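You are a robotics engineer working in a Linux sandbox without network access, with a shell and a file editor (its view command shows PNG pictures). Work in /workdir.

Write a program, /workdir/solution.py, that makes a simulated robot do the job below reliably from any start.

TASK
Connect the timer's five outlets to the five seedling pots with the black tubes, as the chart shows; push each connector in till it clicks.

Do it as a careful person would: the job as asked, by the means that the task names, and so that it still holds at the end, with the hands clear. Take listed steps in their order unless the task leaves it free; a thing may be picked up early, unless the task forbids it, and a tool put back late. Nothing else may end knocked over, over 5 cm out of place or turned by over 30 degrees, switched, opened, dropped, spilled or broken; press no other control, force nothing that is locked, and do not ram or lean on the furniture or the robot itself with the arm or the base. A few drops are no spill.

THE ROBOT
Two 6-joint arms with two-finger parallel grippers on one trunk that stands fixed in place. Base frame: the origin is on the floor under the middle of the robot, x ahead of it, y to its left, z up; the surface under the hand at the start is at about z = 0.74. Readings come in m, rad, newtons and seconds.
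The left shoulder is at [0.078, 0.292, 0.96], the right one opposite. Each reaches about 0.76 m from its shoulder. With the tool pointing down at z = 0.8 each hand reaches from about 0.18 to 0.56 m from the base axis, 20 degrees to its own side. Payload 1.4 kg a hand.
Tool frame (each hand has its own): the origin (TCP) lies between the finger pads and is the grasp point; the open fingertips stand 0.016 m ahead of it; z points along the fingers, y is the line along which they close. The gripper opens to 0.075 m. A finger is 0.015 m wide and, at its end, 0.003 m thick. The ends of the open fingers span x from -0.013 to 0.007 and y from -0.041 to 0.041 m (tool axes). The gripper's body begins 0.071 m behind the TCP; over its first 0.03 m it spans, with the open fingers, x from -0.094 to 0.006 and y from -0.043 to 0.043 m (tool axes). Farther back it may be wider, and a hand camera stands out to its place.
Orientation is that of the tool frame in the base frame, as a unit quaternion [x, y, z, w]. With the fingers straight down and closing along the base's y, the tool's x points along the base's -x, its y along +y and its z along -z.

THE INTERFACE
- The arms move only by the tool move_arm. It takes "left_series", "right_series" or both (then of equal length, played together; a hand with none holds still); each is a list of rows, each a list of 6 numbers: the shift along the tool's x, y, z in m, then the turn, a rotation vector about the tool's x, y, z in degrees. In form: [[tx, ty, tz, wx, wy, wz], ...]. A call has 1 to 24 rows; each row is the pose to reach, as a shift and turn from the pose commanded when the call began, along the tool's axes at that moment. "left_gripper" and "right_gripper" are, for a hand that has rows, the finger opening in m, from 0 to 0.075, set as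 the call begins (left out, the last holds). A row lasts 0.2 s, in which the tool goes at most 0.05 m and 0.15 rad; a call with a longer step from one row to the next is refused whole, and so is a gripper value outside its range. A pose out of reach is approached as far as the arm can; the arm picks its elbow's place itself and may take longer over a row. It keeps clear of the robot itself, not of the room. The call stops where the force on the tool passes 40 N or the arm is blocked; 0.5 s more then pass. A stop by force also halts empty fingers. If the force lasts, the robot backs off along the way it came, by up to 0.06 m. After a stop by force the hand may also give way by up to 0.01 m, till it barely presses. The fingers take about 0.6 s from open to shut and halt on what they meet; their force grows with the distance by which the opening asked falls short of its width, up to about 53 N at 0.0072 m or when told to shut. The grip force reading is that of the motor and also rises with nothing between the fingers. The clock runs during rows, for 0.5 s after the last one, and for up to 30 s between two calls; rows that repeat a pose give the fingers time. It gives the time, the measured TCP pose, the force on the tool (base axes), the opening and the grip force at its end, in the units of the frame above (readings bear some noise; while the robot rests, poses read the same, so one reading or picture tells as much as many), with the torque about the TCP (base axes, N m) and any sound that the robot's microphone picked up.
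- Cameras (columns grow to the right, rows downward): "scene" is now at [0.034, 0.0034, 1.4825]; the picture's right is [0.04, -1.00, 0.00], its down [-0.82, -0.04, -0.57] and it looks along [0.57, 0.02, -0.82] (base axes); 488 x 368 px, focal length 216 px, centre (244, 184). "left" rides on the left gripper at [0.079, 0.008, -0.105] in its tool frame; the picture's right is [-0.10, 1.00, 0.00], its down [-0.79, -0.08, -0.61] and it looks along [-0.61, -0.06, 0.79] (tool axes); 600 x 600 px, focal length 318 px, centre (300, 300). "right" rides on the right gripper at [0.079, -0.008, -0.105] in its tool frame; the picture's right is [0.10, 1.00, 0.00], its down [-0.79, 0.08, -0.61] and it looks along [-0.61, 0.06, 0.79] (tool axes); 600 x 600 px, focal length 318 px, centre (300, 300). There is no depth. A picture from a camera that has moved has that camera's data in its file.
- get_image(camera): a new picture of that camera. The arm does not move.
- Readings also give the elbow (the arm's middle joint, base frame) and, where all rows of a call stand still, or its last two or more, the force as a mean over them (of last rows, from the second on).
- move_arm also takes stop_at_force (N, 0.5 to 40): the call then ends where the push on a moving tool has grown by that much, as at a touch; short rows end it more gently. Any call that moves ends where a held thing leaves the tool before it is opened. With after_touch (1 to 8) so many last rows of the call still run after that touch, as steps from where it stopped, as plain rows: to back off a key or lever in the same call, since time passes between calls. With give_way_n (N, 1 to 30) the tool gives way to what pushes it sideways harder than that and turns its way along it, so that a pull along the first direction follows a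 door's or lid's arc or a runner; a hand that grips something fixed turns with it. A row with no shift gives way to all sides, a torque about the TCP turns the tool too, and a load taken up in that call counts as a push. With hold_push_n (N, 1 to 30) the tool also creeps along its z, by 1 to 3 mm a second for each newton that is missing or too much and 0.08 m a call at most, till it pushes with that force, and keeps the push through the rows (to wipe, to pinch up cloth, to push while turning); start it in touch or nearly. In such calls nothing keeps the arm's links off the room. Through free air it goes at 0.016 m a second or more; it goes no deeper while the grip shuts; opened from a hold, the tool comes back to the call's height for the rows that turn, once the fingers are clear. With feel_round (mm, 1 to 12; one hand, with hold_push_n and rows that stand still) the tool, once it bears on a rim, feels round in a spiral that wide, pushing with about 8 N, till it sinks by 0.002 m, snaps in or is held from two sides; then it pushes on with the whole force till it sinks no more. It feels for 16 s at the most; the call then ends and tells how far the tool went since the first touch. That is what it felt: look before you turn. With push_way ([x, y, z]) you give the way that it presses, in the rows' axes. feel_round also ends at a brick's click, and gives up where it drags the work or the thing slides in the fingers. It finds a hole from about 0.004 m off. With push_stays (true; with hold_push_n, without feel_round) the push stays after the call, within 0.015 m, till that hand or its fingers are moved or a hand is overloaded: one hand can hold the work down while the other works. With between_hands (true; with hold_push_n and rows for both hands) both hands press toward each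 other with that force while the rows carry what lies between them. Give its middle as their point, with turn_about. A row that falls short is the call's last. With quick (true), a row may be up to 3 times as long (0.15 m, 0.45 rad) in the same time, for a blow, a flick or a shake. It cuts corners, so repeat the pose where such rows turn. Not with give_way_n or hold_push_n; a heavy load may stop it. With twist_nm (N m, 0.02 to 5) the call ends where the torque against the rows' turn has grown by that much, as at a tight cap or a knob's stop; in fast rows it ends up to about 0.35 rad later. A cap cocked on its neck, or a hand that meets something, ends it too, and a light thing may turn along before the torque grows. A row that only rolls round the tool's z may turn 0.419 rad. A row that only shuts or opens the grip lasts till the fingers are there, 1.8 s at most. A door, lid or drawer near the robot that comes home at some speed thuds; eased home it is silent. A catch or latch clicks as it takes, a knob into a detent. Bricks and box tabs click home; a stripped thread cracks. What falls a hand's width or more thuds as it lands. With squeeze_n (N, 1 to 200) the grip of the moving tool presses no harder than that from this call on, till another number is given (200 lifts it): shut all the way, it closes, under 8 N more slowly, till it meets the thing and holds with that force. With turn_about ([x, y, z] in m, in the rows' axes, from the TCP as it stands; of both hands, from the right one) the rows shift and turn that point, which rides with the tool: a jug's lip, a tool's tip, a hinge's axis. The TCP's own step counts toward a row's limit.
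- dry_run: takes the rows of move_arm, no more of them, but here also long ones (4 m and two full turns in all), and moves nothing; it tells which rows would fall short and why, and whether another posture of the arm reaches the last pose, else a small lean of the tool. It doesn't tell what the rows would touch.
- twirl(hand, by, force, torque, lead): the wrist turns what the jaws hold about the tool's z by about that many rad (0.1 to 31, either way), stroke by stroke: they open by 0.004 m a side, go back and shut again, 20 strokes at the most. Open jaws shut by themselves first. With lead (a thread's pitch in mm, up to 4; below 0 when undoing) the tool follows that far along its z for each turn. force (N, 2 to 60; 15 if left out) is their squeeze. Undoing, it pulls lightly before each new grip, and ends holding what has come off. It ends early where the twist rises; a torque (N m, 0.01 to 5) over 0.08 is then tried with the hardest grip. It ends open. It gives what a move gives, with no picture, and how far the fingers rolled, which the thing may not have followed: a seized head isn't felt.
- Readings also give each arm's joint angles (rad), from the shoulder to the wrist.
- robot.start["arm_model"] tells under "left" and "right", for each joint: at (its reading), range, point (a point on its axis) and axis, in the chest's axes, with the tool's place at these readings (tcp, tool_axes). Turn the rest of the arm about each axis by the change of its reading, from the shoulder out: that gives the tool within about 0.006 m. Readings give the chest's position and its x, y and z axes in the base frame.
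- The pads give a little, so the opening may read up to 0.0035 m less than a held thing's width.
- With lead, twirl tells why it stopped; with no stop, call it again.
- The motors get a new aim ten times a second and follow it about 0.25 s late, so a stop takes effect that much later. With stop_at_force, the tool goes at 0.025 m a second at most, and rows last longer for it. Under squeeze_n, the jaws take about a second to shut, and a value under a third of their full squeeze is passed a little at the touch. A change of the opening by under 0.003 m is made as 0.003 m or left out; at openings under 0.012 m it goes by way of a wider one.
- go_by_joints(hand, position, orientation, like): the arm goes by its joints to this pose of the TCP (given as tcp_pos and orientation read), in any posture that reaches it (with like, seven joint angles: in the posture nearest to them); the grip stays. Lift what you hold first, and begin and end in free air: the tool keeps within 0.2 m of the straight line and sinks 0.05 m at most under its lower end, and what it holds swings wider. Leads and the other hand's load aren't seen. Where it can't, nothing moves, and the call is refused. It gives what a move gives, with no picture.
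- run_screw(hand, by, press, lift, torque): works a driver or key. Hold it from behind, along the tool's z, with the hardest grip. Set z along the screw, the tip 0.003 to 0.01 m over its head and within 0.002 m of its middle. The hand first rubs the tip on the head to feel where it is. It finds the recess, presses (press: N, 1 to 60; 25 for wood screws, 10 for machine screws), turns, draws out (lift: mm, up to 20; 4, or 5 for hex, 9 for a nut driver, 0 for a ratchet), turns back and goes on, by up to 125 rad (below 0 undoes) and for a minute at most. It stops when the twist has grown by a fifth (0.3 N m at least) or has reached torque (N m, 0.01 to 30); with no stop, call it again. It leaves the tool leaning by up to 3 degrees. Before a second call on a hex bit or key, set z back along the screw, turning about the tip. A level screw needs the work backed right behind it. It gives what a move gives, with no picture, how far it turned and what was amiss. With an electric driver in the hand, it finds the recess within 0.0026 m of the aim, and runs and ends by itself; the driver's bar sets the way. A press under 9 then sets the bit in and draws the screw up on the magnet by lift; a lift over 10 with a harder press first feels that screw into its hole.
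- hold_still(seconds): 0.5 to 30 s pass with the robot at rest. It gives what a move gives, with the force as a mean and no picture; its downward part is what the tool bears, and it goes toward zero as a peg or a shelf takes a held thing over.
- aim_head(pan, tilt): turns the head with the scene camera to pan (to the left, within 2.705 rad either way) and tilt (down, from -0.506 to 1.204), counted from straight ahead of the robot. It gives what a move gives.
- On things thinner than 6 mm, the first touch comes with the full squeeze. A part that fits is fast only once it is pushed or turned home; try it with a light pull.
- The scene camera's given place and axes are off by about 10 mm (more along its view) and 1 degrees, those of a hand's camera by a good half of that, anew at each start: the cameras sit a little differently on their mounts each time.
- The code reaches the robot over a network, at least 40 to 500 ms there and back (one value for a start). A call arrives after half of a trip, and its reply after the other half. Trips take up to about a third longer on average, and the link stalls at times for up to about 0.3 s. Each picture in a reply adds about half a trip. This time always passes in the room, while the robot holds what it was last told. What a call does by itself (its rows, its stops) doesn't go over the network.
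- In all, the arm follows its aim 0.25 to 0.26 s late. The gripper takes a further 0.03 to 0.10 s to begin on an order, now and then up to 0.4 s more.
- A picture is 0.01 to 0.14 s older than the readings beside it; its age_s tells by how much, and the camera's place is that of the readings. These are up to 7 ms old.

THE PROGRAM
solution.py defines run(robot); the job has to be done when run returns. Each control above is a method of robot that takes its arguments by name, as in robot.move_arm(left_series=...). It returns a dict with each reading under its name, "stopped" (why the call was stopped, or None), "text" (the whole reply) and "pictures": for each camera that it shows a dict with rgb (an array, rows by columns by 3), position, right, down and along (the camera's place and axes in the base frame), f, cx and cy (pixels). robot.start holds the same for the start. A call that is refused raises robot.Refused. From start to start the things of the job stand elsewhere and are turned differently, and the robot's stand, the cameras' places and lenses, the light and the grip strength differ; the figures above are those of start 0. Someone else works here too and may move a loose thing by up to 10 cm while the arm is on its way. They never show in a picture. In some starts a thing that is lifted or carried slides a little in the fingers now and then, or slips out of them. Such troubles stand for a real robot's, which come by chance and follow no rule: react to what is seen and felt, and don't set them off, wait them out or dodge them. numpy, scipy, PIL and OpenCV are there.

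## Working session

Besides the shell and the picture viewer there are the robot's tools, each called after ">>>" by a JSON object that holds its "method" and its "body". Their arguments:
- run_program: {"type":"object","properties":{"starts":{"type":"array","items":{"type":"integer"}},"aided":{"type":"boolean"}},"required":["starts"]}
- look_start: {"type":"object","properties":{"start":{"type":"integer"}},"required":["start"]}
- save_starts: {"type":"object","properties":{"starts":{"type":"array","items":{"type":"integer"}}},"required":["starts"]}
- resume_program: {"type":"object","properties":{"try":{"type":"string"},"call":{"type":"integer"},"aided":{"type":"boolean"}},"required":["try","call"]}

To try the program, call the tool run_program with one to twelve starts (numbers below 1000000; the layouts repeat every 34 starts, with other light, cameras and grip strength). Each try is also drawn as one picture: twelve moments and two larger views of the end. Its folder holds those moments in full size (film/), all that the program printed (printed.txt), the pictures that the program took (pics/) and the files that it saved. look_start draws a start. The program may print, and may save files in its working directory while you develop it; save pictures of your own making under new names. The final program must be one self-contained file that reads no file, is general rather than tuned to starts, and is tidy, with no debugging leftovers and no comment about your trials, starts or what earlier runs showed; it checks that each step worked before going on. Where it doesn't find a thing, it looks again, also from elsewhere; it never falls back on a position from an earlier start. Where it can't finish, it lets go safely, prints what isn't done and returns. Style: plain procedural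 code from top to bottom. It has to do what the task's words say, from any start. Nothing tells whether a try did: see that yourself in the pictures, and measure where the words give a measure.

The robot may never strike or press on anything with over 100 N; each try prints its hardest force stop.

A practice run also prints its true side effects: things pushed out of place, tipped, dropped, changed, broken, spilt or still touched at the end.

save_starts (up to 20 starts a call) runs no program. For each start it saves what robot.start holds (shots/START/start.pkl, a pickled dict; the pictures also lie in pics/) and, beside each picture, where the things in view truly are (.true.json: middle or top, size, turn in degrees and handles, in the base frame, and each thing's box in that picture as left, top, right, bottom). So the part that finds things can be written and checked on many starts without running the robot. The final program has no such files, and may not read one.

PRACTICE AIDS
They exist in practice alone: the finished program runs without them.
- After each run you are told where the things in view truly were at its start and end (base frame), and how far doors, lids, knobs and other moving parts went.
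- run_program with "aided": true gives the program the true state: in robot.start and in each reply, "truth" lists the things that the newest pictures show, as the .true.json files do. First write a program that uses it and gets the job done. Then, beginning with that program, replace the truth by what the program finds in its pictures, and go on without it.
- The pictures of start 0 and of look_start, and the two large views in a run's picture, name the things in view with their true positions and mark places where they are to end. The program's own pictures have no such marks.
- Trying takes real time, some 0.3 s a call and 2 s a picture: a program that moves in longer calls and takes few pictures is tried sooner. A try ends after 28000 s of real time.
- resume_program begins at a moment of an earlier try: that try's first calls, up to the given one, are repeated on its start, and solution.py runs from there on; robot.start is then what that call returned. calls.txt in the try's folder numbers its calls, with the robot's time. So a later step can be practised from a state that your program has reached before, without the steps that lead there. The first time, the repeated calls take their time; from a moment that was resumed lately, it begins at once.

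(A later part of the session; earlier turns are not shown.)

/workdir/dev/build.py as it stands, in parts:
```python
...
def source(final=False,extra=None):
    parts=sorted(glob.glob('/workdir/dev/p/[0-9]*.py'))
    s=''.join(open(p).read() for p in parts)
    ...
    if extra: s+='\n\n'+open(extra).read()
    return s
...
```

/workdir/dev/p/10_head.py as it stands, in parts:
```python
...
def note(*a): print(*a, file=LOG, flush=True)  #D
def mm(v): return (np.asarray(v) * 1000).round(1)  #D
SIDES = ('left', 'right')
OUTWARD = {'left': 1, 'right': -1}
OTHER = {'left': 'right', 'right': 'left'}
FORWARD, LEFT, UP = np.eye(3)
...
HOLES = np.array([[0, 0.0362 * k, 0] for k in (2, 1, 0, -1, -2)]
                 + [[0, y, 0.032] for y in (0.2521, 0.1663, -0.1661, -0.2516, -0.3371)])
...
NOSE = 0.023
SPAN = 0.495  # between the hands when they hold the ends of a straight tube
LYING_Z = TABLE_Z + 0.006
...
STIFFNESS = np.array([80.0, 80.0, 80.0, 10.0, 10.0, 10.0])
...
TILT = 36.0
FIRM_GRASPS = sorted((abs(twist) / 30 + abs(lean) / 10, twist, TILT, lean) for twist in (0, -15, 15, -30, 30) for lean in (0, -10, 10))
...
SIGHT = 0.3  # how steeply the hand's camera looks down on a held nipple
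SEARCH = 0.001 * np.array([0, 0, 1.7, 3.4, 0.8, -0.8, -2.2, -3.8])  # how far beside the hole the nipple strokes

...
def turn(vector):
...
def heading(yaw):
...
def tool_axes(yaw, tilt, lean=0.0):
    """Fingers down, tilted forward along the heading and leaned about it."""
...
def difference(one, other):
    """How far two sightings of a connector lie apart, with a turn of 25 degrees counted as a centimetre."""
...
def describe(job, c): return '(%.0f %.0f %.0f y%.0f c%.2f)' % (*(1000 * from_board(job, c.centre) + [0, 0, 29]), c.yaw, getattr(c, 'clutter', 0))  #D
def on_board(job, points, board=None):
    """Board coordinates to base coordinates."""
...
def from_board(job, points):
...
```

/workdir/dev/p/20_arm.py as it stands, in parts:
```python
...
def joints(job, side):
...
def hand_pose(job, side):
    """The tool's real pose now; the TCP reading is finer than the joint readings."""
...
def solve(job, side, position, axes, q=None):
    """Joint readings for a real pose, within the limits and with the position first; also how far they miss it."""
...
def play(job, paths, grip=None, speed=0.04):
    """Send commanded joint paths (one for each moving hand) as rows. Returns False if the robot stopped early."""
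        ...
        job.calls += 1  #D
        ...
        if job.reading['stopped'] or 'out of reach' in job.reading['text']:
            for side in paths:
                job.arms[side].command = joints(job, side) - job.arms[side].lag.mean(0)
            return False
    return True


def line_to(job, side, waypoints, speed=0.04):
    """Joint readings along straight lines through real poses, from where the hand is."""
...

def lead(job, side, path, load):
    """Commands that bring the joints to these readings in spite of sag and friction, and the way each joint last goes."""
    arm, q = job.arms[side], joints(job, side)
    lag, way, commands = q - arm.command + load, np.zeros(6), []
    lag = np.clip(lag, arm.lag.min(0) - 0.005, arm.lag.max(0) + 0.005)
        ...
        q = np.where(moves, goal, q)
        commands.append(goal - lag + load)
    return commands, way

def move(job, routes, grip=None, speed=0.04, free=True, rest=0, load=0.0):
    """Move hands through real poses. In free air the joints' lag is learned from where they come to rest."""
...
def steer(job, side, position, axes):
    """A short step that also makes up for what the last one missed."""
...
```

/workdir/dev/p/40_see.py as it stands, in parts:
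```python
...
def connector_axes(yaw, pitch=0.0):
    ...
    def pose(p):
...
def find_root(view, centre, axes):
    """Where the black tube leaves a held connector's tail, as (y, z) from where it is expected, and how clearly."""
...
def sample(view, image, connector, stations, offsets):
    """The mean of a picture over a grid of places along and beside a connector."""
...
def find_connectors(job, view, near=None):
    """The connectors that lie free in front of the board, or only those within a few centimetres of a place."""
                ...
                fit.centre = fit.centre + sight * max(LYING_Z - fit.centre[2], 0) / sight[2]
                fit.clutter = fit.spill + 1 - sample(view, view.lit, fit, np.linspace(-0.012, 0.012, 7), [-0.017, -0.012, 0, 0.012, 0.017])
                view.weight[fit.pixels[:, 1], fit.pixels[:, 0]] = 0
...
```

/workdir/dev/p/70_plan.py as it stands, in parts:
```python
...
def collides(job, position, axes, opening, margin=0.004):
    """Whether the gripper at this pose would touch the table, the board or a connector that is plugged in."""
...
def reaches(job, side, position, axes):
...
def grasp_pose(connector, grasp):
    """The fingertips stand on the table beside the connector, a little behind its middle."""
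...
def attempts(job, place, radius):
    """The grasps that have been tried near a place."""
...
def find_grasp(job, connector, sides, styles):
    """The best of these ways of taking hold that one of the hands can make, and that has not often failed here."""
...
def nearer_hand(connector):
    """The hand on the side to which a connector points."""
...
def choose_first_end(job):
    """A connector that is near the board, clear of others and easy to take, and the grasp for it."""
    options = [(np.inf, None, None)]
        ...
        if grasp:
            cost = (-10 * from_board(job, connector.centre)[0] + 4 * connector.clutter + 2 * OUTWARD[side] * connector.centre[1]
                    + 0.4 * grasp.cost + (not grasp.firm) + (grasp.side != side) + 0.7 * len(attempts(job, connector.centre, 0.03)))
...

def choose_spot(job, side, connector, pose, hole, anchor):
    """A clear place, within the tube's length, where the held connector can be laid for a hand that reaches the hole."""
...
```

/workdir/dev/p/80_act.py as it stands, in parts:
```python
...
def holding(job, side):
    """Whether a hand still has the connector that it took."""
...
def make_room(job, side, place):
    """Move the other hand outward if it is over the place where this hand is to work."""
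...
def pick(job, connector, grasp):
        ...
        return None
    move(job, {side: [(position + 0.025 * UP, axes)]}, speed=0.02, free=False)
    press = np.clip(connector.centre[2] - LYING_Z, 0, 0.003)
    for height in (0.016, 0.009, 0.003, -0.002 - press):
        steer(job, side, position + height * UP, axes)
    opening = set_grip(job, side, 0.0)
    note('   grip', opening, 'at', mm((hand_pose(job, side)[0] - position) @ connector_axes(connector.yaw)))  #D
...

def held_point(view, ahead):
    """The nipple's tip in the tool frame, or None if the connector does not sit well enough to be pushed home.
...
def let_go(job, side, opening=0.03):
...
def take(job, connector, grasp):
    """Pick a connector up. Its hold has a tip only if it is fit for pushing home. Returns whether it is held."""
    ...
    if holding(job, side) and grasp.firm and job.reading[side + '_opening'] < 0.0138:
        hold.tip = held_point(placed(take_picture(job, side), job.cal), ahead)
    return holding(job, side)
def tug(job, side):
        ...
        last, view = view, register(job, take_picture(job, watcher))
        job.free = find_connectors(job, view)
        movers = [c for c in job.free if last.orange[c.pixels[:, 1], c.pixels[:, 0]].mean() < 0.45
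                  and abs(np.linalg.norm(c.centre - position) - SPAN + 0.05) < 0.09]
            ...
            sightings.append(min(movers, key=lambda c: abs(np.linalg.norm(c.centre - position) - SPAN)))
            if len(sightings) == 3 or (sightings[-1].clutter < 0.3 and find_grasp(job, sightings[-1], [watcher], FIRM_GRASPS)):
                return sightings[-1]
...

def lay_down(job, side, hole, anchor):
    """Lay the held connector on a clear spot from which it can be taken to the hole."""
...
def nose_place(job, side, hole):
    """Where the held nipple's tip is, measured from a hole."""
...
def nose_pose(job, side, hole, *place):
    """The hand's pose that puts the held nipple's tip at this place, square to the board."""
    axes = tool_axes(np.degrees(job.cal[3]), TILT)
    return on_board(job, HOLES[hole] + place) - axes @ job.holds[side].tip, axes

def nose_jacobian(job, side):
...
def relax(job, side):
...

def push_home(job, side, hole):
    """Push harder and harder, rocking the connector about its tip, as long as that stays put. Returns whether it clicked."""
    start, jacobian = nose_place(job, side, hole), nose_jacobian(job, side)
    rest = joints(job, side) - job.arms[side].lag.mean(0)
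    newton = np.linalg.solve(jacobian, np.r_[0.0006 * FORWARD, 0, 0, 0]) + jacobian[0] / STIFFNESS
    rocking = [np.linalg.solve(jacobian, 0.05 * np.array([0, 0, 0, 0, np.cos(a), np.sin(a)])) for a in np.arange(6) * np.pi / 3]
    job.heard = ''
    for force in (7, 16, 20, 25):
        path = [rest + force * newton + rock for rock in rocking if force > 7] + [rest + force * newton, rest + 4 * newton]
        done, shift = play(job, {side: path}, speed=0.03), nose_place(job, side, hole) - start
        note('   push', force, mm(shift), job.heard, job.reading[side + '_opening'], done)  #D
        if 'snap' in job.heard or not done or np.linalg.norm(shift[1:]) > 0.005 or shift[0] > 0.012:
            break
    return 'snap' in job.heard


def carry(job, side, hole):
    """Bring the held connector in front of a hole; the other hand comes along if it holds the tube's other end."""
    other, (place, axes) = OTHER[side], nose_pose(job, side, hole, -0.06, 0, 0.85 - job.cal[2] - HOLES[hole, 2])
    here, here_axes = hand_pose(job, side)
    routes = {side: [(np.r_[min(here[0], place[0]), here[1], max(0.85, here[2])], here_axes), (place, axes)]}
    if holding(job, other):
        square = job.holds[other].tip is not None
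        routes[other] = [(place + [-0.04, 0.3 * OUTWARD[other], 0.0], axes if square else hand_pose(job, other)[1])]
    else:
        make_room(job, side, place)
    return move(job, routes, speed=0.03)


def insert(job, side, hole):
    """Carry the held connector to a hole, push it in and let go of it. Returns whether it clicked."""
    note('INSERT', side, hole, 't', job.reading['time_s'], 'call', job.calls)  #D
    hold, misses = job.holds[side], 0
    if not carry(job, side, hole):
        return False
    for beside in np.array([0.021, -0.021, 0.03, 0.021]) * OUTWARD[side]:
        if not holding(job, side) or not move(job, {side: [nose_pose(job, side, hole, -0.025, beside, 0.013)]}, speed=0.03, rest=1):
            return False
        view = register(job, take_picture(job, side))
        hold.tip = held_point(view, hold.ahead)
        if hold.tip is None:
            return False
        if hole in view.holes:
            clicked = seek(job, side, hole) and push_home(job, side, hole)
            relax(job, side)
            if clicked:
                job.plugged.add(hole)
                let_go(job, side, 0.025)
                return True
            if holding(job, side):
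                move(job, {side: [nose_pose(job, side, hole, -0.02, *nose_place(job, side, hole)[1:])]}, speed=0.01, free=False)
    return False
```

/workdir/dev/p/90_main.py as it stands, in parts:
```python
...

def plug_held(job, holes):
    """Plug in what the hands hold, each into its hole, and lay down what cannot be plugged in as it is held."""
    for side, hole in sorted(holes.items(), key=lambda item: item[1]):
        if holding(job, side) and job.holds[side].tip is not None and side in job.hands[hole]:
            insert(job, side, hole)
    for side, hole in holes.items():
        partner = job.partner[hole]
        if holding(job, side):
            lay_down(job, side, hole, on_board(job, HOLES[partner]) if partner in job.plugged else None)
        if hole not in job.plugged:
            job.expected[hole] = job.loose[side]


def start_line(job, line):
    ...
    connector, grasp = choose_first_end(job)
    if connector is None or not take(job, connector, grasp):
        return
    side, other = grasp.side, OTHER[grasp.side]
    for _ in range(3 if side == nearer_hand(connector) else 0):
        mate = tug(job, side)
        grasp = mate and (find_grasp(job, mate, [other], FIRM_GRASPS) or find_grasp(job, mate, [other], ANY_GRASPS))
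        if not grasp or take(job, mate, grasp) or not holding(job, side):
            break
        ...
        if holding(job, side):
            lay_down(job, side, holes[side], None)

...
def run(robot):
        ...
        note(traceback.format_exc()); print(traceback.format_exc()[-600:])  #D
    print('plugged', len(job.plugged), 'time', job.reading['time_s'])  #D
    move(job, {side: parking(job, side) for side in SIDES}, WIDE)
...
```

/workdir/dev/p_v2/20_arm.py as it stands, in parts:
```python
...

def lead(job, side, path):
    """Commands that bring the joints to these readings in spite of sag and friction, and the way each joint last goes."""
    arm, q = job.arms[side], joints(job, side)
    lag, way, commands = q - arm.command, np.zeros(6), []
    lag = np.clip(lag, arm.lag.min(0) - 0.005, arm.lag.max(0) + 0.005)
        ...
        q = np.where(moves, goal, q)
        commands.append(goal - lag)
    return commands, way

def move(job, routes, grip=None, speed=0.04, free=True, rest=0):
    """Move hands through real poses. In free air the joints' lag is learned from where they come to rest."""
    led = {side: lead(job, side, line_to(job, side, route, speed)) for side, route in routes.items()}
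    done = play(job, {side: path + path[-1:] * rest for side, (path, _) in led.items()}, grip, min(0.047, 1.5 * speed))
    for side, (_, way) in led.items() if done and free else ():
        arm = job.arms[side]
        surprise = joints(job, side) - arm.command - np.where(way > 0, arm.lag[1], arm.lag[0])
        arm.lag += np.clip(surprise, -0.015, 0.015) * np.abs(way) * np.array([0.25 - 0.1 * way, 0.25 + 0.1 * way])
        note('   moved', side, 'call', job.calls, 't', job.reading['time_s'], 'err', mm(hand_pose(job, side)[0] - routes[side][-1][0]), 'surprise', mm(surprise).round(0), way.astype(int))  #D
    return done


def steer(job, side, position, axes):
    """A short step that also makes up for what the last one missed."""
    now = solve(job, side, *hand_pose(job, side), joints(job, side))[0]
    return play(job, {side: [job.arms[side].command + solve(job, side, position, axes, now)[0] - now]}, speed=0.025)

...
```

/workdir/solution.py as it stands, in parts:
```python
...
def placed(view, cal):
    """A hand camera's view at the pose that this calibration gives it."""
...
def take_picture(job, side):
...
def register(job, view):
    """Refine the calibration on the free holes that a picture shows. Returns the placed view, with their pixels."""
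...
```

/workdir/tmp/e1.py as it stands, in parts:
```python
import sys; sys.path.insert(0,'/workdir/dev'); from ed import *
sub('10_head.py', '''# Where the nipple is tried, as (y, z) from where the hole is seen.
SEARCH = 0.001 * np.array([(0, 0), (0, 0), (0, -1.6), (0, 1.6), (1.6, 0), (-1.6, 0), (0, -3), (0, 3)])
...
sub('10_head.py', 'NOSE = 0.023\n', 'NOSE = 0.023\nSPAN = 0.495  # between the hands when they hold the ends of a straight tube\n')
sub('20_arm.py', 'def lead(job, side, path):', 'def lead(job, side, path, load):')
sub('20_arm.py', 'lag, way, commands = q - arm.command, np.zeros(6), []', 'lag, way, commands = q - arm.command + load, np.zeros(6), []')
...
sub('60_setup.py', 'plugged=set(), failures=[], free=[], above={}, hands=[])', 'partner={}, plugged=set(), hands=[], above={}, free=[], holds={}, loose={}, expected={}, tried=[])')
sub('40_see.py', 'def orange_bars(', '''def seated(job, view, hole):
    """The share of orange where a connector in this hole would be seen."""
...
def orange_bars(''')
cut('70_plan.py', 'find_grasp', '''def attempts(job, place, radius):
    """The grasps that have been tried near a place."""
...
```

```bash
cd /workdir && cat > tmp/e2.py <<'EOF'
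import sys; sys.path.insert(0,'/workdir/dev'); from ed import *
sub('10_head.py', 'SEARCH = 0.001 * np.array([0, 0, 1.7, 3.4, 0.8, -0.8, -2.2, -3.8])', 'SEARCH = 0.001 * np.array([0, 0, 0, 1.6, 3.0, 2.2, 0.3, -1.4, -3.0, -2.6, -0.8, 0.6])')
sub('20_arm.py', 'def lead(job, side, path, load):', 'def lead(job, side, path):')
sub('20_arm.py', 'q - arm.command + load,', 'q - arm.command,')
sub('20_arm.py', 'goal - lag + load)', 'goal - lag)')
sub('20_arm.py', '''            for side in paths:
                job.arms[side].command = joints(job, side) - job.arms[side].lag.mean(0)
''', '''            job.reading = job.robot.hold_still(seconds=1.0)
            job.calls += 1  #D
            for side in paths:
                job.arms[side].command = joints(job, side) - job.arms[side].lag.mean(0)
''')
cut('20_arm.py', 'move', '''def move(job, routes, grip=None, speed=0.04, free=True, rest=0):
    """Move hands through real poses. In free air the joints' lag is learned from where they come to rest."""
    led = {side: lead(job, side, line_to(job, side, route, speed)) for side, route in routes.items()}
    done = play(job, {side: path + path[-1:] * rest for side, (path, _) in led.items()}, grip, min(0.047, 1.5 * speed))
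    for side, (_, way) in led.items() if done and free else ():
        arm = job.arms[side]
        surprise = joints(job, side) - arm.command - np.where(way > 0, arm.lag[1], arm.lag[0])
        note('   moved', side, 'call', job.calls, 't', job.reading['time_s'], 'err', mm(hand_pose(job, side)[0] - routes[side][-1][0]), 'surprise', mm(surprise).round(0), way.astype(int))  #D
        if np.abs(surprise).max() > 0.04:
            note('   ASTRAY', side, mm(surprise).round(0), 'call', job.calls)  #D
            arm.command = joints(job, side) - arm.lag.mean(0)
            move(job, {side: routes[side][-1:]}, free=False, rest=rest)
        else:
            arm.lag += np.clip(surprise, -0.015, 0.015) * np.abs(way) * np.array([0.25 - 0.1 * way, 0.25 + 0.1 * way])
    return done
''')
sub('40_see.py', "fit.clutter = fit.spill + 1 - sample(view, view.lit, fit, np.linspace(-0.012, 0.012, 7), [-0.017, -0.012, 0, 0.012, 0.017])",
 "beside = [sample(view, view.lit, fit, np.linspace(-0.014, 0.004, 7), [offset]) for offset in (-0.016, -0.012, 0, 0.012, 0.016)]\n"
 "                fit.clutter = fit.spill + 1 - (min(beside) + np.mean(beside)) / 2")
sub('70_plan.py', "            cost = (-10 * from_board(job, connector.centre)[0] + 4 * connector.clutter", "            x = from_board(job, connector.centre)[0]\n            cost = (-10 * x * (x > -0.24) + 2.5 * connector.clutter")
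sub('70_plan.py', "is near the board, clear of others", "is near the board (or in danger at the table's edge), clear of others")
cut('70_plan.py', 'choose_spot', '''def choose_spot(job, side, sides, pivot, length):
    """A clear place for the held connector, with its tube drawn out from a pivot, where one of these hands can take it.

    Returns the spot and the hand's pose for laying it there.
    """
    (tcp, tool), lying, spots = job.holds[side].pose, job.holds[side].lying, []
    for slack, yaw in itertools.product(np.arange(-0.02, 0.2, 0.02), range(-180, 180, 2)):
        centre = np.r_[(pivot + (length - slack) * heading(yaw))[:2], LYING_Z]
        x, y, _ = from_board(job, centre)
        if -0.22 < x < -0.05 and -0.39 < y < 0.48:
            spot, view = SimpleNamespace(centre=centre, yaw=yaw, axes=connector_axes(yaw)), job.above['left' if y > 0 else 'right']
            clutter = 1 - sample(view, view.bare, spot, np.linspace(-0.025, 0.025, 9), np.linspace(-0.022, 0.022, 9))
            spot.cost = 10 * clutter + 10 * abs(slack) + 5 * difference(spot, lying) + 0.5 * len(attempts(job, centre, 0.02))
            spots.append(spot)
    fallback = None
    for spot in sorted(spots, key=lambda spot: spot.cost)[:250]:
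        swing = turn(UP * np.radians(spot.yaw - lying.yaw))
        position, axes = spot.centre + swing @ (tcp - lying.centre), swing @ tool
        if not collides(job, position, axes, 0.03) and reaches(job, side, position, axes):
            fallback = fallback or (spot, position, axes)
            if find_grasp(job, spot, sides, FIRM_GRASPS[:9]):
                return spot, position, axes
    return fallback or (lying, tcp, tool)
''')
sub('80_act.py', '''    move(job, {side: [(position + 0.025 * UP, axes)]}, speed=0.02, free=False)
    press = np.clip(connector.centre[2] - LYING_Z, 0, 0.003)
    for height in (0.016, 0.009, 0.003, -0.002 - press):
        steer(job, side, position + height * UP, axes)
''', '''    if not move(job, {side: [(position + 0.025 * UP, axes)]}, speed=0.02, free=False):
        return None
    press = np.clip(connector.centre[2] - LYING_Z, 0, 0.003)
    for height in (0.016, 0.009, 0.003, -0.002 - press):
        if hand_pose(job, side)[0][2] > position[2] + height + 0.022 or not steer(job, side, position + height * UP, axes):
            return None
''')
cut('80_act.py', 'held_point', '''def inspect(hold, view):
    """Find the held nipple's tip in the tool frame; it is None if the connector does not sit well enough for pushing.

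    A tail that stands high was lifted by its tube while the nose lay on the table.
    """
    position, axes = grasp_pose(SimpleNamespace(centre=np.zeros(3), yaw=0.0), SimpleNamespace(twist=0, tilt=TILT, lean=0))
    centre = hold.ahead * FORWARD - position
    (aside, above), score = find_root(view, view.tcp + view.tool @ (centre @ axes), view.tool @ axes.T)
    note('   held ahead', mm(hold.ahead), 'aside', mm(aside), 'above', mm(above), 'score', round(score, 2), 'call', view.call)  #D
    rise = min(above, 0.0015 - above)
    sound = score > 0.45 and abs(aside) < 0.0019 and -0.0041 < above < 0.0045 and abs(hold.ahead) < 0.006
    hold.tip, hold.droop = (centre + [NOSE, 0, rise]) @ axes if sound else None, np.degrees((above - rise) / (2 * NOSE))
''')
sub('80_act.py', "hold.tip = held_point(placed(take_picture(job, side), job.cal), ahead)", "inspect(hold, placed(take_picture(job, side), job.cal))")
sub('80_act.py', "        job.free = find_connectors(job, view)\n", "        job.above[watcher], job.free = view, find_connectors(job, view)\n")
sub('80_act.py', "sightings[-1].clutter < 0.3", "sightings[-1].clutter < 0.35")
sub('80_act.py', "len(sightings) == 3 or", "len(sightings) == 3 or")
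cut('80_act.py', 'joined', '''def spread(job, gap):
    """Hold both ends this far apart over the table, turned as they were picked up."""
    left, right = (hand_pose(job, side)[0] for side in SIDES)
    middle = np.array([np.clip((left[0] + right[0]) / 2, 0.24, job.cal[0] - 0.09), np.clip((left[1] + right[1]) / 2, -0.1, 0.1), 0.85])
    way = np.array([np.clip(left[0] - right[0], -0.06, 0.06) / SPAN, 1, 0])
    routes = {side: [(np.r_[position[0], position[1] - 0.02 * OUTWARD[side], 0.85], hand_pose(job, side)[1])][:int(position[2] < 0.82)]
              + [(middle + OUTWARD[side] * gap / 2 * way, job.holds[side].pose[1])] for side, position in zip(SIDES, (left, right))}
    move(job, routes, speed=0.02, free=False, rest=1)
    return all([holding(job, side) for side in SIDES])


def joined(job):
    """Draw the two held ends lightly apart: if they belong to one tube, that holds the hands back."""
    if not spread(job, SPAN - 0.04) or not spread(job, SPAN + 0.05):
        return False
    gap = np.linalg.norm(hand_pose(job, 'left')[0] - hand_pose(job, 'right')[0])
    note('   JOINED gap', mm(gap), job.reading['left_wrist_force'], job.reading['right_wrist_force'])  #D
    return spread(job, SPAN - 0.04) and gap < SPAN + 0.03
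''')
cut('80_act.py', 'lay_down', '''def lay_down(job, side, sides, anchor=None):
    """Lay the held connector where one of these hands can take it well. anchor is the hole that has its other end."""
    here, here_axes = hand_pose(job, side)
    if anchor is not None:
        pivot, length = on_board(job, HOLES[anchor] - 0.13 * FORWARD), 0.4
    elif holding(job, OTHER[side]):
        pivot, length = hand_pose(job, OTHER[side])[0], SPAN - 0.02
    else:
        pivot, length = here - SPAN * heading(job.holds[side].lying.yaw), SPAN + 0.02
    spot, position, axes = choose_spot(job, side, sides, pivot, length)
    note('   lay down at', describe(job, spot))  #D
    make_room(job, side, position)
    height = max(here[2], 0.83 if np.linalg.norm(position - here) > 0.08 else 0.78)
    clear = min(here[0], job.cal[0] - 0.06)
    move(job, {side: [(np.r_[here[:2], max(here[2], 0.78)], here_axes), (np.r_[clear, here[1], height], here_axes),
                      (np.r_[position[:2], height], axes), (position + 0.001 * UP, axes)]}, speed=0.025, free=False)
    if holding(job, side):
        job.loose[side] = spot
    let_go(job, side)


def secure(job, connector, grasp):
    """Take a connector; while it does not sit well, lay it in a better place and take it again. Returns whether it is held."""
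    side = grasp.side
    for regrip in range(3):
        if not grasp or not take(job, connector, grasp) or job.holds[side].tip is not None or regrip == 2:
            break
        lay_down(job, side, [side])
        job.free = [c for c in job.free if c is not connector] + [job.loose[side]]
        connector = job.loose[side]
        grasp = find_grasp(job, connector, [side], FIRM_GRASPS)
    return holding(job, side)
''')
sub('80_act.py', "    axes = tool_axes(np.degrees(job.cal[3]), TILT)\n    return on_board(job, HOLES[hole] + place)", "    axes = tool_axes(np.degrees(job.cal[3]), TILT + job.holds[side].droop)\n    return on_board(job, HOLES[hole] + place)")
cut('80_act.py', 'seek', '''def slide(job, side, hole, places, push):
    """Lead the nipple's tip through places while it bears on the board with a push (N)."""
    arm, q, path = job.arms[side], joints(job, side), []
    load = push @ nose_jacobian(job, side)[:3] / STIFFNESS
    for place in places:
        last, q = q, solve(job, side, *nose_pose(job, side, hole, *place), q)[0]
        path.append(q + load - arm.lag.mean(0) + np.tanh((q - last) / 0.002) * (arm.lag[0] - arm.lag[1]) / 2)
    return play(job, {side: path}, speed=0.025)


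def seek(job, side, hole, lift):
    """Stroke up and down over the hole with a light push, a little more to the side each time, till the nipple is caught."""
    rng = np.random.default_rng(job.calls); light = rng.choice([3.0, 4.5]); dither = rng.choice([0, 0.0025])  #D
    if not move(job, {side: [nose_pose(job, side, hole, x, 0, lift - SIGHT * x) for x in (-0.022, -0.012)]}, speed=0.02, free=False):
        return False
    if not move(job, {side: [nose_pose(job, side, hole, 0.001, 0, lift)]}, speed=0.005, free=False):
        return False
    play(job, {side: [job.arms[side].command + light * nose_jacobian(job, side)[0] / STIFFNESS] * 2}, speed=0.015)
    places, drag, sideways = [nose_place(job, side, hole)], 0.25 * light, 0.0
    level = lift - SIGHT * places[0][0]
    way = 1 if places[0][2] < level else -1
    note('   touch', mm(places[0]), 'light', light, 'dither', mm(dither), 'level', mm(level))  #D
    for aside in SEARCH * OUTWARD[side]:
        if places[-1][0] > min(0.004 + places[0][0], 0.01) + 0.002 or abs(places[-1][2] - level) > 0.009:
            return False
        goal = np.array([places[-1][0], aside, level + 0.0033 * way])
        path = np.linspace(places[-1], goal, 10 if dither else 6)
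        path[1:-1] += dither * np.array([[0, np.cos(k * np.pi / 2), np.sin(k * np.pi / 2)] for k in range(len(path) - 2)])
        if not slide(job, side, hole, path, np.array([light, sideways, drag * way])):
            return False
        places.append(nose_place(job, side, hole))
        note('   stroke', mm(goal[1:]), 'drag', round(drag, 1), 'side', round(sideways, 1), '->', mm(places[-1]))  #D
        if len(places) > 2 and drag > 2.2 and abs(places[-1][2] - places[-2][2]) < 0.003:
            return np.abs(places[-1][1:] - [0, level]).max() < 0.0055
        drag = np.clip(drag + 280 * way * (goal[2] - places[-1][2]), 0, 2.6)
        sideways, way = np.clip(sideways + 120 * (aside - places[-1][1]), -1.2, 1.2), -way
    return False
''')
cut('80_act.py', 'push_home', '''def push_home(job, side, hole):
    """Push firmly, rocking the connector about its tip, and harder as long as it is on its way in. Returns whether it clicked."""
    start, jacobian = nose_place(job, side, hole), nose_jacobian(job, side)
    rest = solve(job, side, *nose_pose(job, side, hole, *start), joints(job, side))[0] - job.arms[side].lag.mean(0)
    newton = np.linalg.solve(jacobian, np.r_[0.0006 * FORWARD, 0, 0, 0]) + jacobian[0] / STIFFNESS
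    rocking = [np.linalg.solve(jacobian, 0.05 * np.array([0, 0, 0, 0, np.cos(a), np.sin(a)])) for a in np.arange(6) * np.pi / 3]
    job.heard = ''
    for force in (16, 19, 24):
        path = [rest + force * newton + rock for rock in rocking] + [rest + force * newton, rest + 4 * newton]
        done, shift = play(job, {side: path}, speed=0.03), nose_place(job, side, hole) - start
        note('   push', force, mm(shift), job.heard, job.reading[side + '_opening'], done)  #D
        if 'snap' in job.heard or not done or np.linalg.norm(shift[1:]) > 0.005 or not 0.0017 < shift[0] < 0.012:
            break
    return 'snap' in job.heard
''')
cut('80_act.py', 'carry', '''def carry(job, side, hole):
    """Bring the held connector in front of a hole; the other hand comes along if it holds the tube's other end.

    The hands go near the board before they turn, so that the tube's bow sweeps nothing off the table.
    """
    goals = {side: nose_pose(job, side, hole, -0.04, -0.032 * OUTWARD[side], 0.85 - job.cal[2] - HOLES[hole, 2])}
    (place, axes), other = goals[side], OTHER[side]
    if holding(job, other):
        square = job.holds[other].tip is not None
        goals[other] = place + [-0.01, 0.32 * OUTWARD[other], 0.01], axes if square else hand_pose(job, other)[1]
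    else:
        make_room(job, side, place)
    routes = {}
    for hand, goal in goals.items():
        here, here_axes = hand_pose(job, hand)
        routes[hand] = [(np.r_[min(here[0], place[0]), here[1], max(here[2], 0.85)], here_axes),
                        (np.r_[place[0] - 0.01, 0.75 * here[1] + 0.25 * goal[0][1], goal[0][2]], here_axes), goal]
    return move(job, routes, speed=0.03)
''')
cut('80_act.py', 'insert', '''def insert(job, side, hole):
    """Carry the held connector to a hole, push it in and let go of it. Returns whether it clicked."""
    note('INSERT', side, hole, 't', job.reading['time_s'], 'call', job.calls)  #D
    hold = job.holds[side]
    if not carry(job, side, hole):
        return False
    for beside, lift in ((0.021, 0.0), (0.025, -0.0025), (0.019, 0.0025), (0.023, 0.0)):
        route = [nose_pose(job, side, hole, -0.025, -(beside + extra) * OUTWARD[side], 0.013) for extra in (0.009, 0)]
        if not move(job, {side: route}, speed=0.03, rest=1) or not holding(job, side):
            return False
        view = register(job, take_picture(job, side))
        inspect(hold, view)
        if hold.tip is None:
            return False
        if hole in view.holes:
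            clicked = seek(job, side, hole, lift) and push_home(job, side, hole)
            relax(job, side)
            if clicked:
                job.plugged.add(hole)
                let_go(job, side, 0.025)
                return True
            if not holding(job, side):
                return False
            move(job, {side: [nose_pose(job, side, hole, -0.022, *nose_place(job, side, hole)[1:])]}, speed=0.01, free=False)
    return False
''')
cut('90_main.py', 'plug_held', '''def plug_held(job, holes):
    """Plug in what the hands hold, each into its hole, and lay down what cannot be plugged in as it is held."""
    for side, hole in sorted(holes.items(), key=lambda item: item[1]):
        if holding(job, side) and job.holds[side].tip is not None and side in job.hands[hole]:
            insert(job, side, hole)
    if all([holding(job, side) for side in SIDES]):
        spread(job, SPAN - 0.02)
    for side, hole in holes.items():
        if holding(job, side):
            lay_down(job, side, job.hands[hole], job.partner[hole] if job.partner[hole] in job.plugged else None)
        if hole not in job.plugged:
            job.expected[hole] = job.loose[side]
''')
sub('90_main.py', "not take(job, connector, grasp):\n        return\n    side, other", "not secure(job, connector, grasp):\n        return\n    side, other")
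sub('90_main.py', "range(3 if side == nearer_hand(connector) else 0)", "range(3 if side == nearer_hand(job.holds[side].lying) else 0)")
sub('90_main.py', "take(job, mate, grasp) or not holding(job, side):", "secure(job, mate, grasp) or not holding(job, side):")
sub('90_main.py', "lay_down(job, side, holes[side], None)", "lay_down(job, side, [side])")
sub('90_main.py', "    print('plugged'", "    print('plugged'")
EOF
python3 tmp/e2.py && python3 dev/build.py && grep -n "^# ---" solution.py
```

```text
1135 lines
73:# ---------------------------------------------------------------- geometry
112:# ---------------------------------------------------------------- arms
288:# ---------------------------------------------------------------- pictures and calibration
468:# ---------------------------------------------------------------- seeing connectors
603:# ---------------------------------------------------------------- getting to know the place
637:# ---------------------------------------------------------------- choosing what to do
742:# ---------------------------------------------------------------- taking hold
929:# ---------------------------------------------------------------- plugging in
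1055:# ---------------------------------------------------------------- the job
```

>>> {"method": "run_program", "body": {"starts": [0,1,2,16,3,5]}}

```text
start 0: the program ran to its end; ended at 611 s after 410 calls; force stops 0; side effects: drip tube1 a on the floor; drip tube1 b on the floor; drip tube3 a on the floor; drip tube3 b on the floor; picture: runs/020_start0/film.png
truly, at the start (base frame, m): drip tube middle [0.294, 0.009, 0.743]; tube connector middle [0.294, 0.263, 0.746], turned 0.0 degrees; tube connector middle [0.295, -0.245, 0.746], turned -180.0 degrees; drip tube middle [0.336, 0.051, 0.743]; tube connector middle [0.34, 0.305, 0.746], turned -1.0 degrees; tube connector middle [0.332, -0.203, 0.746], turned 179.0 degrees; drip tube middle [0.381, 0.158, 0.744]; tube connector middle [0.384, 0.411, 0.746], turned 2.0 degrees; tube connector middle [0.379, -0.095, 0.746], turned -177.0 degrees; drip tube middle [0.391, 0.062, 0.743]; tube connector middle [0.355, 0.313, 0.746], turned 10.0 degrees; tube connector middle [0.408, -0.191, 0.746], turned -177.0 degrees; drip tube middle [0.462, 0.083, 0.743]; tube connector middle [0.445, 0.336, 0.746], turned 4.0 degrees; tube connector middle [0.48, -0.171, 0.746], turned -176.0 degrees
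truly, at the end (base frame, m): drip tube middle [0.284, 0.305, 0.007]; tube connector middle [0.221, 0.192, 0.006], turned -68.0 degrees; drip tube middle [0.374, -0.032, 0.769]; tube connector middle [0.492, 0.09, 0.776], turned -90.0 degrees; tube connector middle [0.492, -0.16, 0.808], turned -90.0 degrees; drip tube middle [0.247, 0.243, 0.003]; drip tube middle [0.369, 0.159, 0.766]; tube connector middle [0.492, 0.255, 0.808], turned -90.0 degrees; tube connector middle [0.492, 0.054, 0.776], turned -90.0 degrees; drip tube middle [0.373, 0.034, 0.764]; tube connector middle [0.492, 0.162, 0.776], turned -89.0 degrees; tube connector middle [0.492, -0.075, 0.808], turned -90.0 degrees; brown sampler box lid flap middle [0.445, 0.613, 0.741], turned to 0.0 degrees (shut 90.0, open 0.0); brown sampler box right lid wing middle [0.349, 0.711, 0.741], turned to 0.0 degrees (shut 90.0, open 0.0); brown sampler box lid middle [0.445, 0.714, 0.741], turned to 0.0 degrees (shut 90.0, open 0.0); brown sampler box right back ear middle [0.339, 0.821, 0.741], turned to 0.0 degrees (shut 90.0, open 0.0)
truly, parts that move: brown sampler box lid flap turns from 90 (shut) to 0 (open) degrees: 0 at the start, 0 to 0 on the way, 0 at the end; brown sampler box right lid wing turns from 90 (shut) to 0 (open) degrees: 0 at the start, 0 to 0 on the way, 0 at the end; brown sampler box lid turns from 90 (shut) to 0 (open) degrees: 0 at the start, 0 to 0 on the way, 0 at the end; brown sampler box left lid wing turns from 90 (shut) to 0 (open) degrees: 0 at the start, 0 to 0 on the way, 0 at the end; brown sampler box right back ear turns from 90 (shut) to 0 (open) degrees: 0 at the start, 0 to 0 on the way, 0 at the end; brown sampler box back wall turns from 90 (shut) to 0 (open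) degrees: -0 at the start, -0 to -0 on the way, -0 at the end; brown sampler box right side turns from 90 (shut) to 0 (open) degrees: 0 at the start, 0 to 0 on the way, 0 at the end
Not done: too many attempts have failed
plugged 6 time 606.6

start 1: the program ran to its end; ended at 826 s after 555 calls; force stops 0; side effects: drip tube3 a on the floor; drip tube3 b on the floor; picture: runs/020_start1/film.png
truly, at the start (base frame, m): drip tube middle [0.31, -0.089, 0.747]; tube connector middle [0.316, 0.164, 0.746], turned -4.0 degrees; tube connector middle [0.339, -0.34, 0.746], turned -171.0 degrees; drip tube middle [0.329, 0.01, 0.744]; tube connector middle [0.276, 0.258, 0.746], turned 8.0 degrees; tube connector middle [0.395, -0.236, 0.746], turned -165.0 degrees; drip tube middle [0.34, -0.03, 0.744]; tube connector middle [0.35, 0.224, 0.746], turned -1.0 degrees; tube connector middle [0.313, -0.281, 0.747], turned 169.0 degrees; drip tube middle [0.474, -0.091, 0.743]; tube connector middle [0.47, 0.163, 0.746], turned 1.0 degrees; tube connector middle [0.479, -0.345, 0.746], turned -179.0 degrees; drip tube middle [0.439, -0.001, 0.743]; tube connector middle [0.467, 0.251, 0.746], turned -6.0 degrees; tube connector middle [0.412, -0.254, 0.746], turned 173.0 degrees
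truly, at the end (base frame, m): drip tube middle [0.369, 0.185, 0.769]; tube connector middle [0.492, 0.29, 0.807], turned -177.0 degrees; tube connector middle [0.492, 0.076, 0.776], turned 91.0 degrees; drip tube middle [0.375, -0.088, 0.767]; tube connector middle [0.492, 0.04, 0.776], turned -89.0 degrees; tube connector middle [0.492, -0.21, 0.807], turned -90.0 degrees; drip tube middle [0.088, 0.251, 0.031]; tube connector middle [0.311, 0.334, 0.006], turned -56.0 degrees; drip tube middle [0.37, 0.102, 0.765]; tube connector middle [0.492, 0.205, 0.808], turned -90.0 degrees; tube connector middle [0.492, 0.004, 0.776], turned -90.0 degrees; drip tube middle [0.374, -0.007, 0.762]; tube connector middle [0.492, 0.112, 0.776], turned -90.0 degrees; tube connector middle [0.492, -0.125, 0.808], turned -89.0 degrees; brown sampler box lid flap middle [0.445, 0.563, 0.741], turned to 0.0 degrees (shut 90.0, open 0.0); brown sampler box right lid wing middle [0.349, 0.661, 0.741], turned to 0.0 degrees (shut 90.0, open 0.0)
truly, parts that move: brown sampler box lid flap turns from 90 (shut) to 0 (open) degrees: 0 at the start, 0 to 0 on the way, 0 at the end; brown sampler box right lid wing turns from 90 (shut) to 0 (open) degrees: 0 at the start, 0 to 0 on the way, 0 at the end; brown sampler box lid turns from 90 (shut) to 0 (open) degrees: 0 at the start, 0 to 0 on the way, 0 at the end; brown sampler box right back ear turns from 90 (shut) to 0 (open) degrees: 0 at the start, 0 to 0 on the way, 0 at the end; brown sampler box left lid wing turns from 90 (shut) to 0 (open) degrees: 0 at the start, 0 to 0 on the way, 0 at the end; brown sampler box back wall turns from 90 (shut) to 0 (open) degrees: -0 at the start, -0 to -0 on the way, -0 at the end; brown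 sampler box left back ear turns from 90 (shut) to 0 (open) degrees: 0 at the start, 0 to 0 on the way, 0 at the end; brown sampler box right side turns from 90 (shut) to 0 (open) degrees: 0 at the start, 0 to 0 on the way, 0 at the end
Not done: too many attempts have failed
plugged 8 time 821.6

start 2: the program ran to its end; ended at 672 s after 488 calls; force stops 0; side effects: none; picture: runs/020_start2/film.png
truly, at the start (base frame, m): drip tube middle [0.231, -0.133, 0.743]; tube connector middle [0.24, 0.121, 0.746], turned -2.0 degrees; tube connector middle [0.221, -0.386, 0.746], turned 178.0 degrees; drip tube middle [0.287, 0.022, 0.744]; tube connector middle [0.301, 0.274, 0.746], turned 6.0 degrees; tube connector middle [0.275, -0.229, 0.746], turned -174.0 degrees; drip tube middle [0.29, -0.051, 0.743]; tube connector middle [0.28, 0.203, 0.746], turned 0.0 degrees; tube connector middle [0.303, -0.304, 0.746], turned -177.0 degrees; drip tube middle [0.351, -0.069, 0.743]; tube connector middle [0.343, 0.185, 0.746], turned 2.0 degrees; tube connector middle [0.359, -0.323, 0.746], turned -178.0 degrees; drip tube middle [0.43, -0.029, 0.743]; tube connector middle [0.432, 0.225, 0.746], turned -1.0 degrees; tube connector middle [0.428, -0.283, 0.746], turned 179.0 degrees; brown sampler box lid flap middle [0.395, 0.463, 0.741], turned to 0.0 degrees (shut 90.0, open 0.0)
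truly, at the end (base frame, m): drip tube middle [0.276, 0.041, 0.03]; drip tube middle [0.336, -0.155, 0.774]; tube connector middle [0.442, -0.059, 0.776], turned -93.0 degrees; tube connector middle [0.442, -0.31, 0.808], turned -91.0 degrees; drip tube middle [0.325, 0.036, 0.767]; tube connector middle [0.441, -0.096, 0.776], turned -92.0 degrees; tube connector middle [0.442, 0.105, 0.808], turned -91.0 degrees; drip tube middle [0.322, -0.111, 0.764]; tube connector middle [0.442, 0.012, 0.776], turned -90.0 degrees; tube connector middle [0.442, -0.225, 0.808], turned -90.0 degrees; drip tube middle [0.324, 0.082, 0.763]; tube connector middle [0.442, 0.19, 0.807], turned -90.0 degrees; tube connector middle [0.442, -0.024, 0.776], turned -90.0 degrees; brown sampler box right lid wing middle [0.299, 0.561, 0.741], turned to 0.0 degrees (shut 90.0, open 0.0); brown sampler box lid flap middle [0.395, 0.463, 0.741], turned to 0.0 degrees (shut 90.0, open 0.0); brown sampler box lid middle [0.395, 0.564, 0.741], turned to 0.0 degrees (shut 90.0, open 0.0)
truly, parts that move: brown sampler box lid flap turns from 90 (shut) to 0 (open) degrees: 0 at the start, 0 to 0 on the way, 0 at the end; brown sampler box right lid wing turns from 90 (shut) to 0 (open) degrees: 0 at the start, 0 to 0 on the way, 0 at the end; brown sampler box lid turns from 90 (shut) to 0 (open) degrees: 0 at the start, 0 to 0 on the way, 0 at the end; brown sampler box right back ear turns from 90 (shut) to 0 (open) degrees: 0 at the start, 0 to 0 on the way, 0 at the end; brown sampler box back wall turns from 90 (shut) to 0 (open) degrees: -0 at the start, -0 to -0 on the way, -0 at the end
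Not done: too many attempts have failed
plugged 8 time 668.0

start 16: the program ran to its end; ended at 909 s after 469 calls; force stops 0; side effects: none; picture: runs/020_start16/film.png
truly, at the start (base frame, m): drip tube middle [0.342, 0.055, 0.743]; tube connector middle [0.329, 0.308, 0.746], turned 3.0 degrees; tube connector middle [0.355, -0.199, 0.746], turned -177.0 degrees; drip tube middle [0.381, -0.039, 0.743]; tube connector middle [0.375, 0.215, 0.746], turned 1.0 degrees; tube connector middle [0.387, -0.293, 0.746], turned -179.0 degrees; drip tube middle [0.465, 0.109, 0.743]; tube connector middle [0.51, 0.358, 0.746], turned -8.0 degrees; tube connector middle [0.415, -0.138, 0.746], turned 175.0 degrees; drip tube middle [0.458, 0.122, 0.744]; tube connector middle [0.457, 0.376, 0.746], turned -3.0 degrees; tube connector middle [0.469, -0.132, 0.746], turned -179.0 degrees; drip tube middle [0.496, 0.01, 0.743]; tube connector middle [0.507, 0.264, 0.746], turned -3.0 degrees; tube connector middle [0.485, -0.244, 0.746], turned 178.0 degrees
truly, at the end (base frame, m): drip tube middle [0.339, 0.055, 0.743]; tube connector middle [0.329, 0.309, 0.746], turned 3.0 degrees; tube connector middle [0.355, -0.198, 0.746], turned -176.0 degrees; drip tube middle [0.373, -0.194, 0.743]; tube connector middle [0.357, 0.059, 0.746], turned 1.0 degrees; tube connector middle [0.393, -0.447, 0.746], turned -176.0 degrees; drip tube middle [0.424, -0.037, 0.766]; tube connector middle [0.542, 0.09, 0.776], turned -89.0 degrees; tube connector middle [0.542, -0.16, 0.807], turned -91.0 degrees; drip tube middle [0.428, 0.131, 0.77]; tube connector middle [0.542, 0.053, 0.776], turned -88.0 degrees; drip tube middle [0.424, 0.033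, 0.764]; tube connector middle [0.542, 0.162, 0.776], turned -91.0 degrees; tube connector middle [0.542, -0.075, 0.808], turned -90.0 degrees; brown sampler box lid flap middle [0.495, 0.613, 0.741], turned to 0.0 degrees (shut 90.0, open 0.0); brown sampler box right lid wing middle [0.399, 0.711, 0.741], turned to 0.0 degrees (shut 90.0, open 0.0)
truly, parts that move: brown sampler box lid flap turns from 90 (shut) to 0 (open) degrees: 0 at the start, 0 to 0 on the way, 0 at the end; brown sampler box right lid wing turns from 90 (shut) to 0 (open) degrees: 0 at the start, 0 to 0 on the way, 0 at the end; brown sampler box lid turns from 90 (shut) to 0 (open) degrees: 0 at the start, 0 to 0 on the way, 0 at the end; brown sampler box left lid wing turns from 90 (shut) to 0 (open) degrees: 0 at the start, 0 to 0 on the way, 0 at the end; brown sampler box right back ear turns from 90 (shut) to 0 (open) degrees: 0 at the start, 0 to 0 on the way, 0 at the end
Not done: time
plugged 6 time 900.8

start 3: the program ran to its end; ended at 681 s after 448 calls; force stops 0; side effects: none; picture: runs/020_start3/film.png
truly, at the start (base frame, m): drip tube middle [0.271, 0.004, 0.743]; tube connector middle [0.274, 0.258, 0.746], turned -1.0 degrees; tube connector middle [0.269, -0.25, 0.746], turned 179.0 degrees; drip tube middle [0.414, 0.146, 0.743]; tube connector middle [0.437, 0.398, 0.746], turned -6.0 degrees; tube connector middle [0.361, -0.1, 0.746], turned 163.0 degrees; drip tube middle [0.338, 0.022, 0.743]; tube connector middle [0.311, 0.274, 0.746], turned 6.0 degrees; tube connector middle [0.366, -0.231, 0.746], turned -174.0 degrees; drip tube middle [0.405, 0.056, 0.744]; tube connector middle [0.416, 0.309, 0.746], turned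 -8.0 degrees; tube connector middle [0.402, -0.198, 0.746], turned 178.0 degrees; drip tube middle [0.436, -0.023, 0.743]; tube connector middle [0.436, 0.231, 0.746], turned 4.0 degrees; tube connector middle [0.436, -0.277, 0.746], turned -179.0 degrees
truly, at the end (base frame, m): drip tube middle [0.375, -0.104, 0.772]; tube connector middle [0.492, 0.018, 0.776], turned -90.0 degrees; tube connector middle [0.492, -0.245, 0.808], turned -91.0 degrees; drip tube middle [0.371, 0.156, 0.764]; tube connector middle [0.492, 0.255, 0.808], turned -90.0 degrees; tube connector middle [0.492, 0.054, 0.776], turned -89.0 degrees; drip tube middle [0.37, 0.227, 0.768]; tube connector middle [0.492, 0.34, 0.809], turned -89.0 degrees; tube connector middle [0.492, 0.126, 0.776], turned -90.0 degrees; drip tube middle [0.374, -0.04, 0.766]; tube connector middle [0.492, 0.09, 0.776], turned -88.0 degrees; tube connector middle [0.492, -0.16, 0.808], turned -90.0 degrees; drip tube middle [0.372, 0.041, 0.765]; tube connector middle [0.492, 0.162, 0.776], turned -90.0 degrees; tube connector middle [0.492, -0.075, 0.808], turned -90.0 degrees; brown sampler box lid flap middle [0.445, 0.613, 0.741], turned to 0.0 degrees (shut 90.0, open 0.0)
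truly, parts that move: brown sampler box lid flap turns from 90 (shut) to 0 (open) degrees: 0 at the start, 0 to 0 on the way, 0 at the end
All five lines are connected.
plugged 10 time 677.8

start 5: the program ran to its end; ended at 903 s after 592 calls; force stops 3, the hardest at 40 N; side effects: none; picture: runs/020_start5/film.png
truly, at the start (base frame, m): drip tube middle [0.282, -0.029, 0.743]; tube connector middle [0.282, 0.225, 0.746], turned 0.0 degrees; tube connector middle [0.282, -0.283, 0.746], turned 180.0 degrees; drip tube middle [0.315, -0.105, 0.743]; tube connector middle [0.308, 0.149, 0.746], turned 2.0 degrees; tube connector middle [0.322, -0.359, 0.746], turned -179.0 degrees; drip tube middle [0.417, -0.188, 0.743]; tube connector middle [0.386, 0.062, 0.746], turned 1.0 degrees; tube connector middle [0.446, -0.44, 0.746], turned -176.0 degrees; drip tube middle [0.362, -0.086, 0.744]; tube connector middle [0.366, 0.167, 0.746], turned 0.0 degrees; tube connector middle [0.379, -0.339, 0.747], turned -170.0 degrees; drip tube middle [0.417, -0.149, 0.745]; tube connector middle [0.456, 0.1, 0.746], turned -1.0 degrees; tube connector middle [0.354, -0.394, 0.747], turned 176.0 degrees; brown sampler box lid flap middle [0.445, 0.463, 0.741], turned to 0.0 degrees (shut 90.0, open 0.0)
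truly, at the end (base frame, m): drip tube middle [0.373, -0.108, 0.766]; tube connector middle [0.492, 0.012, 0.776], turned -90.0 degrees; tube connector middle [0.492, -0.225, 0.808], turned -90.0 degrees; drip tube middle [0.374, -0.186, 0.769]; tube connector middle [0.492, -0.06, 0.776], turned -90.0 degrees; drip tube middle [0.37, 0.007, 0.765]; tube connector middle [0.492, 0.105, 0.808], turned -89.0 degrees; tube connector middle [0.492, -0.096, 0.776], turned -90.0 degrees; drip tube middle [0.261, 0.316, 0.676]; tube connector middle [0.436, 0.235, 0.747], turned 79.0 degrees; drip tube middle [0.447, 0.187, 0.765]; tube connector middle [0.38, 0.098, 0.746], turned 92.0 degrees; tube connector middle [0.301, 0.245, 0.75], turned -70.0 degrees; brown sampler box right lid wing middle [0.349, 0.561, 0.741], turned to 0.0 degrees (shut 90.0, open 0.0); brown sampler box lid flap middle [0.445, 0.463, 0.741], turned to 0.0 degrees (shut 90.0, open 0.0); brown sampler box lid middle [0.445, 0.564, 0.741], turned to 0.0 degrees (shut 90.0, open 0.0)
truly, parts that move: brown sampler box lid flap turns from 90 (shut) to 0 (open) degrees: 0 at the start, 0 to 0 on the way, 0 at the end; brown sampler box right lid wing turns from 90 (shut) to 0 (open) degrees: 0 at the start, 0 to 0 on the way, 0 at the end; brown sampler box right back ear turns from 90 (shut) to 0 (open) degrees: 0 at the start, 0 to 0 on the way, 0 at the end; brown sampler box right side turns from 90 (shut) to 0 (open) degrees: 0 at the start, 0 to 0 on the way, 0 at the end; brown sampler box lid turns from 90 (shut) to 0 (open) degrees: 0 at the start, 0 to 0 on the way, 0 at the end
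Not done: time
plugged 6 time 901.0
```

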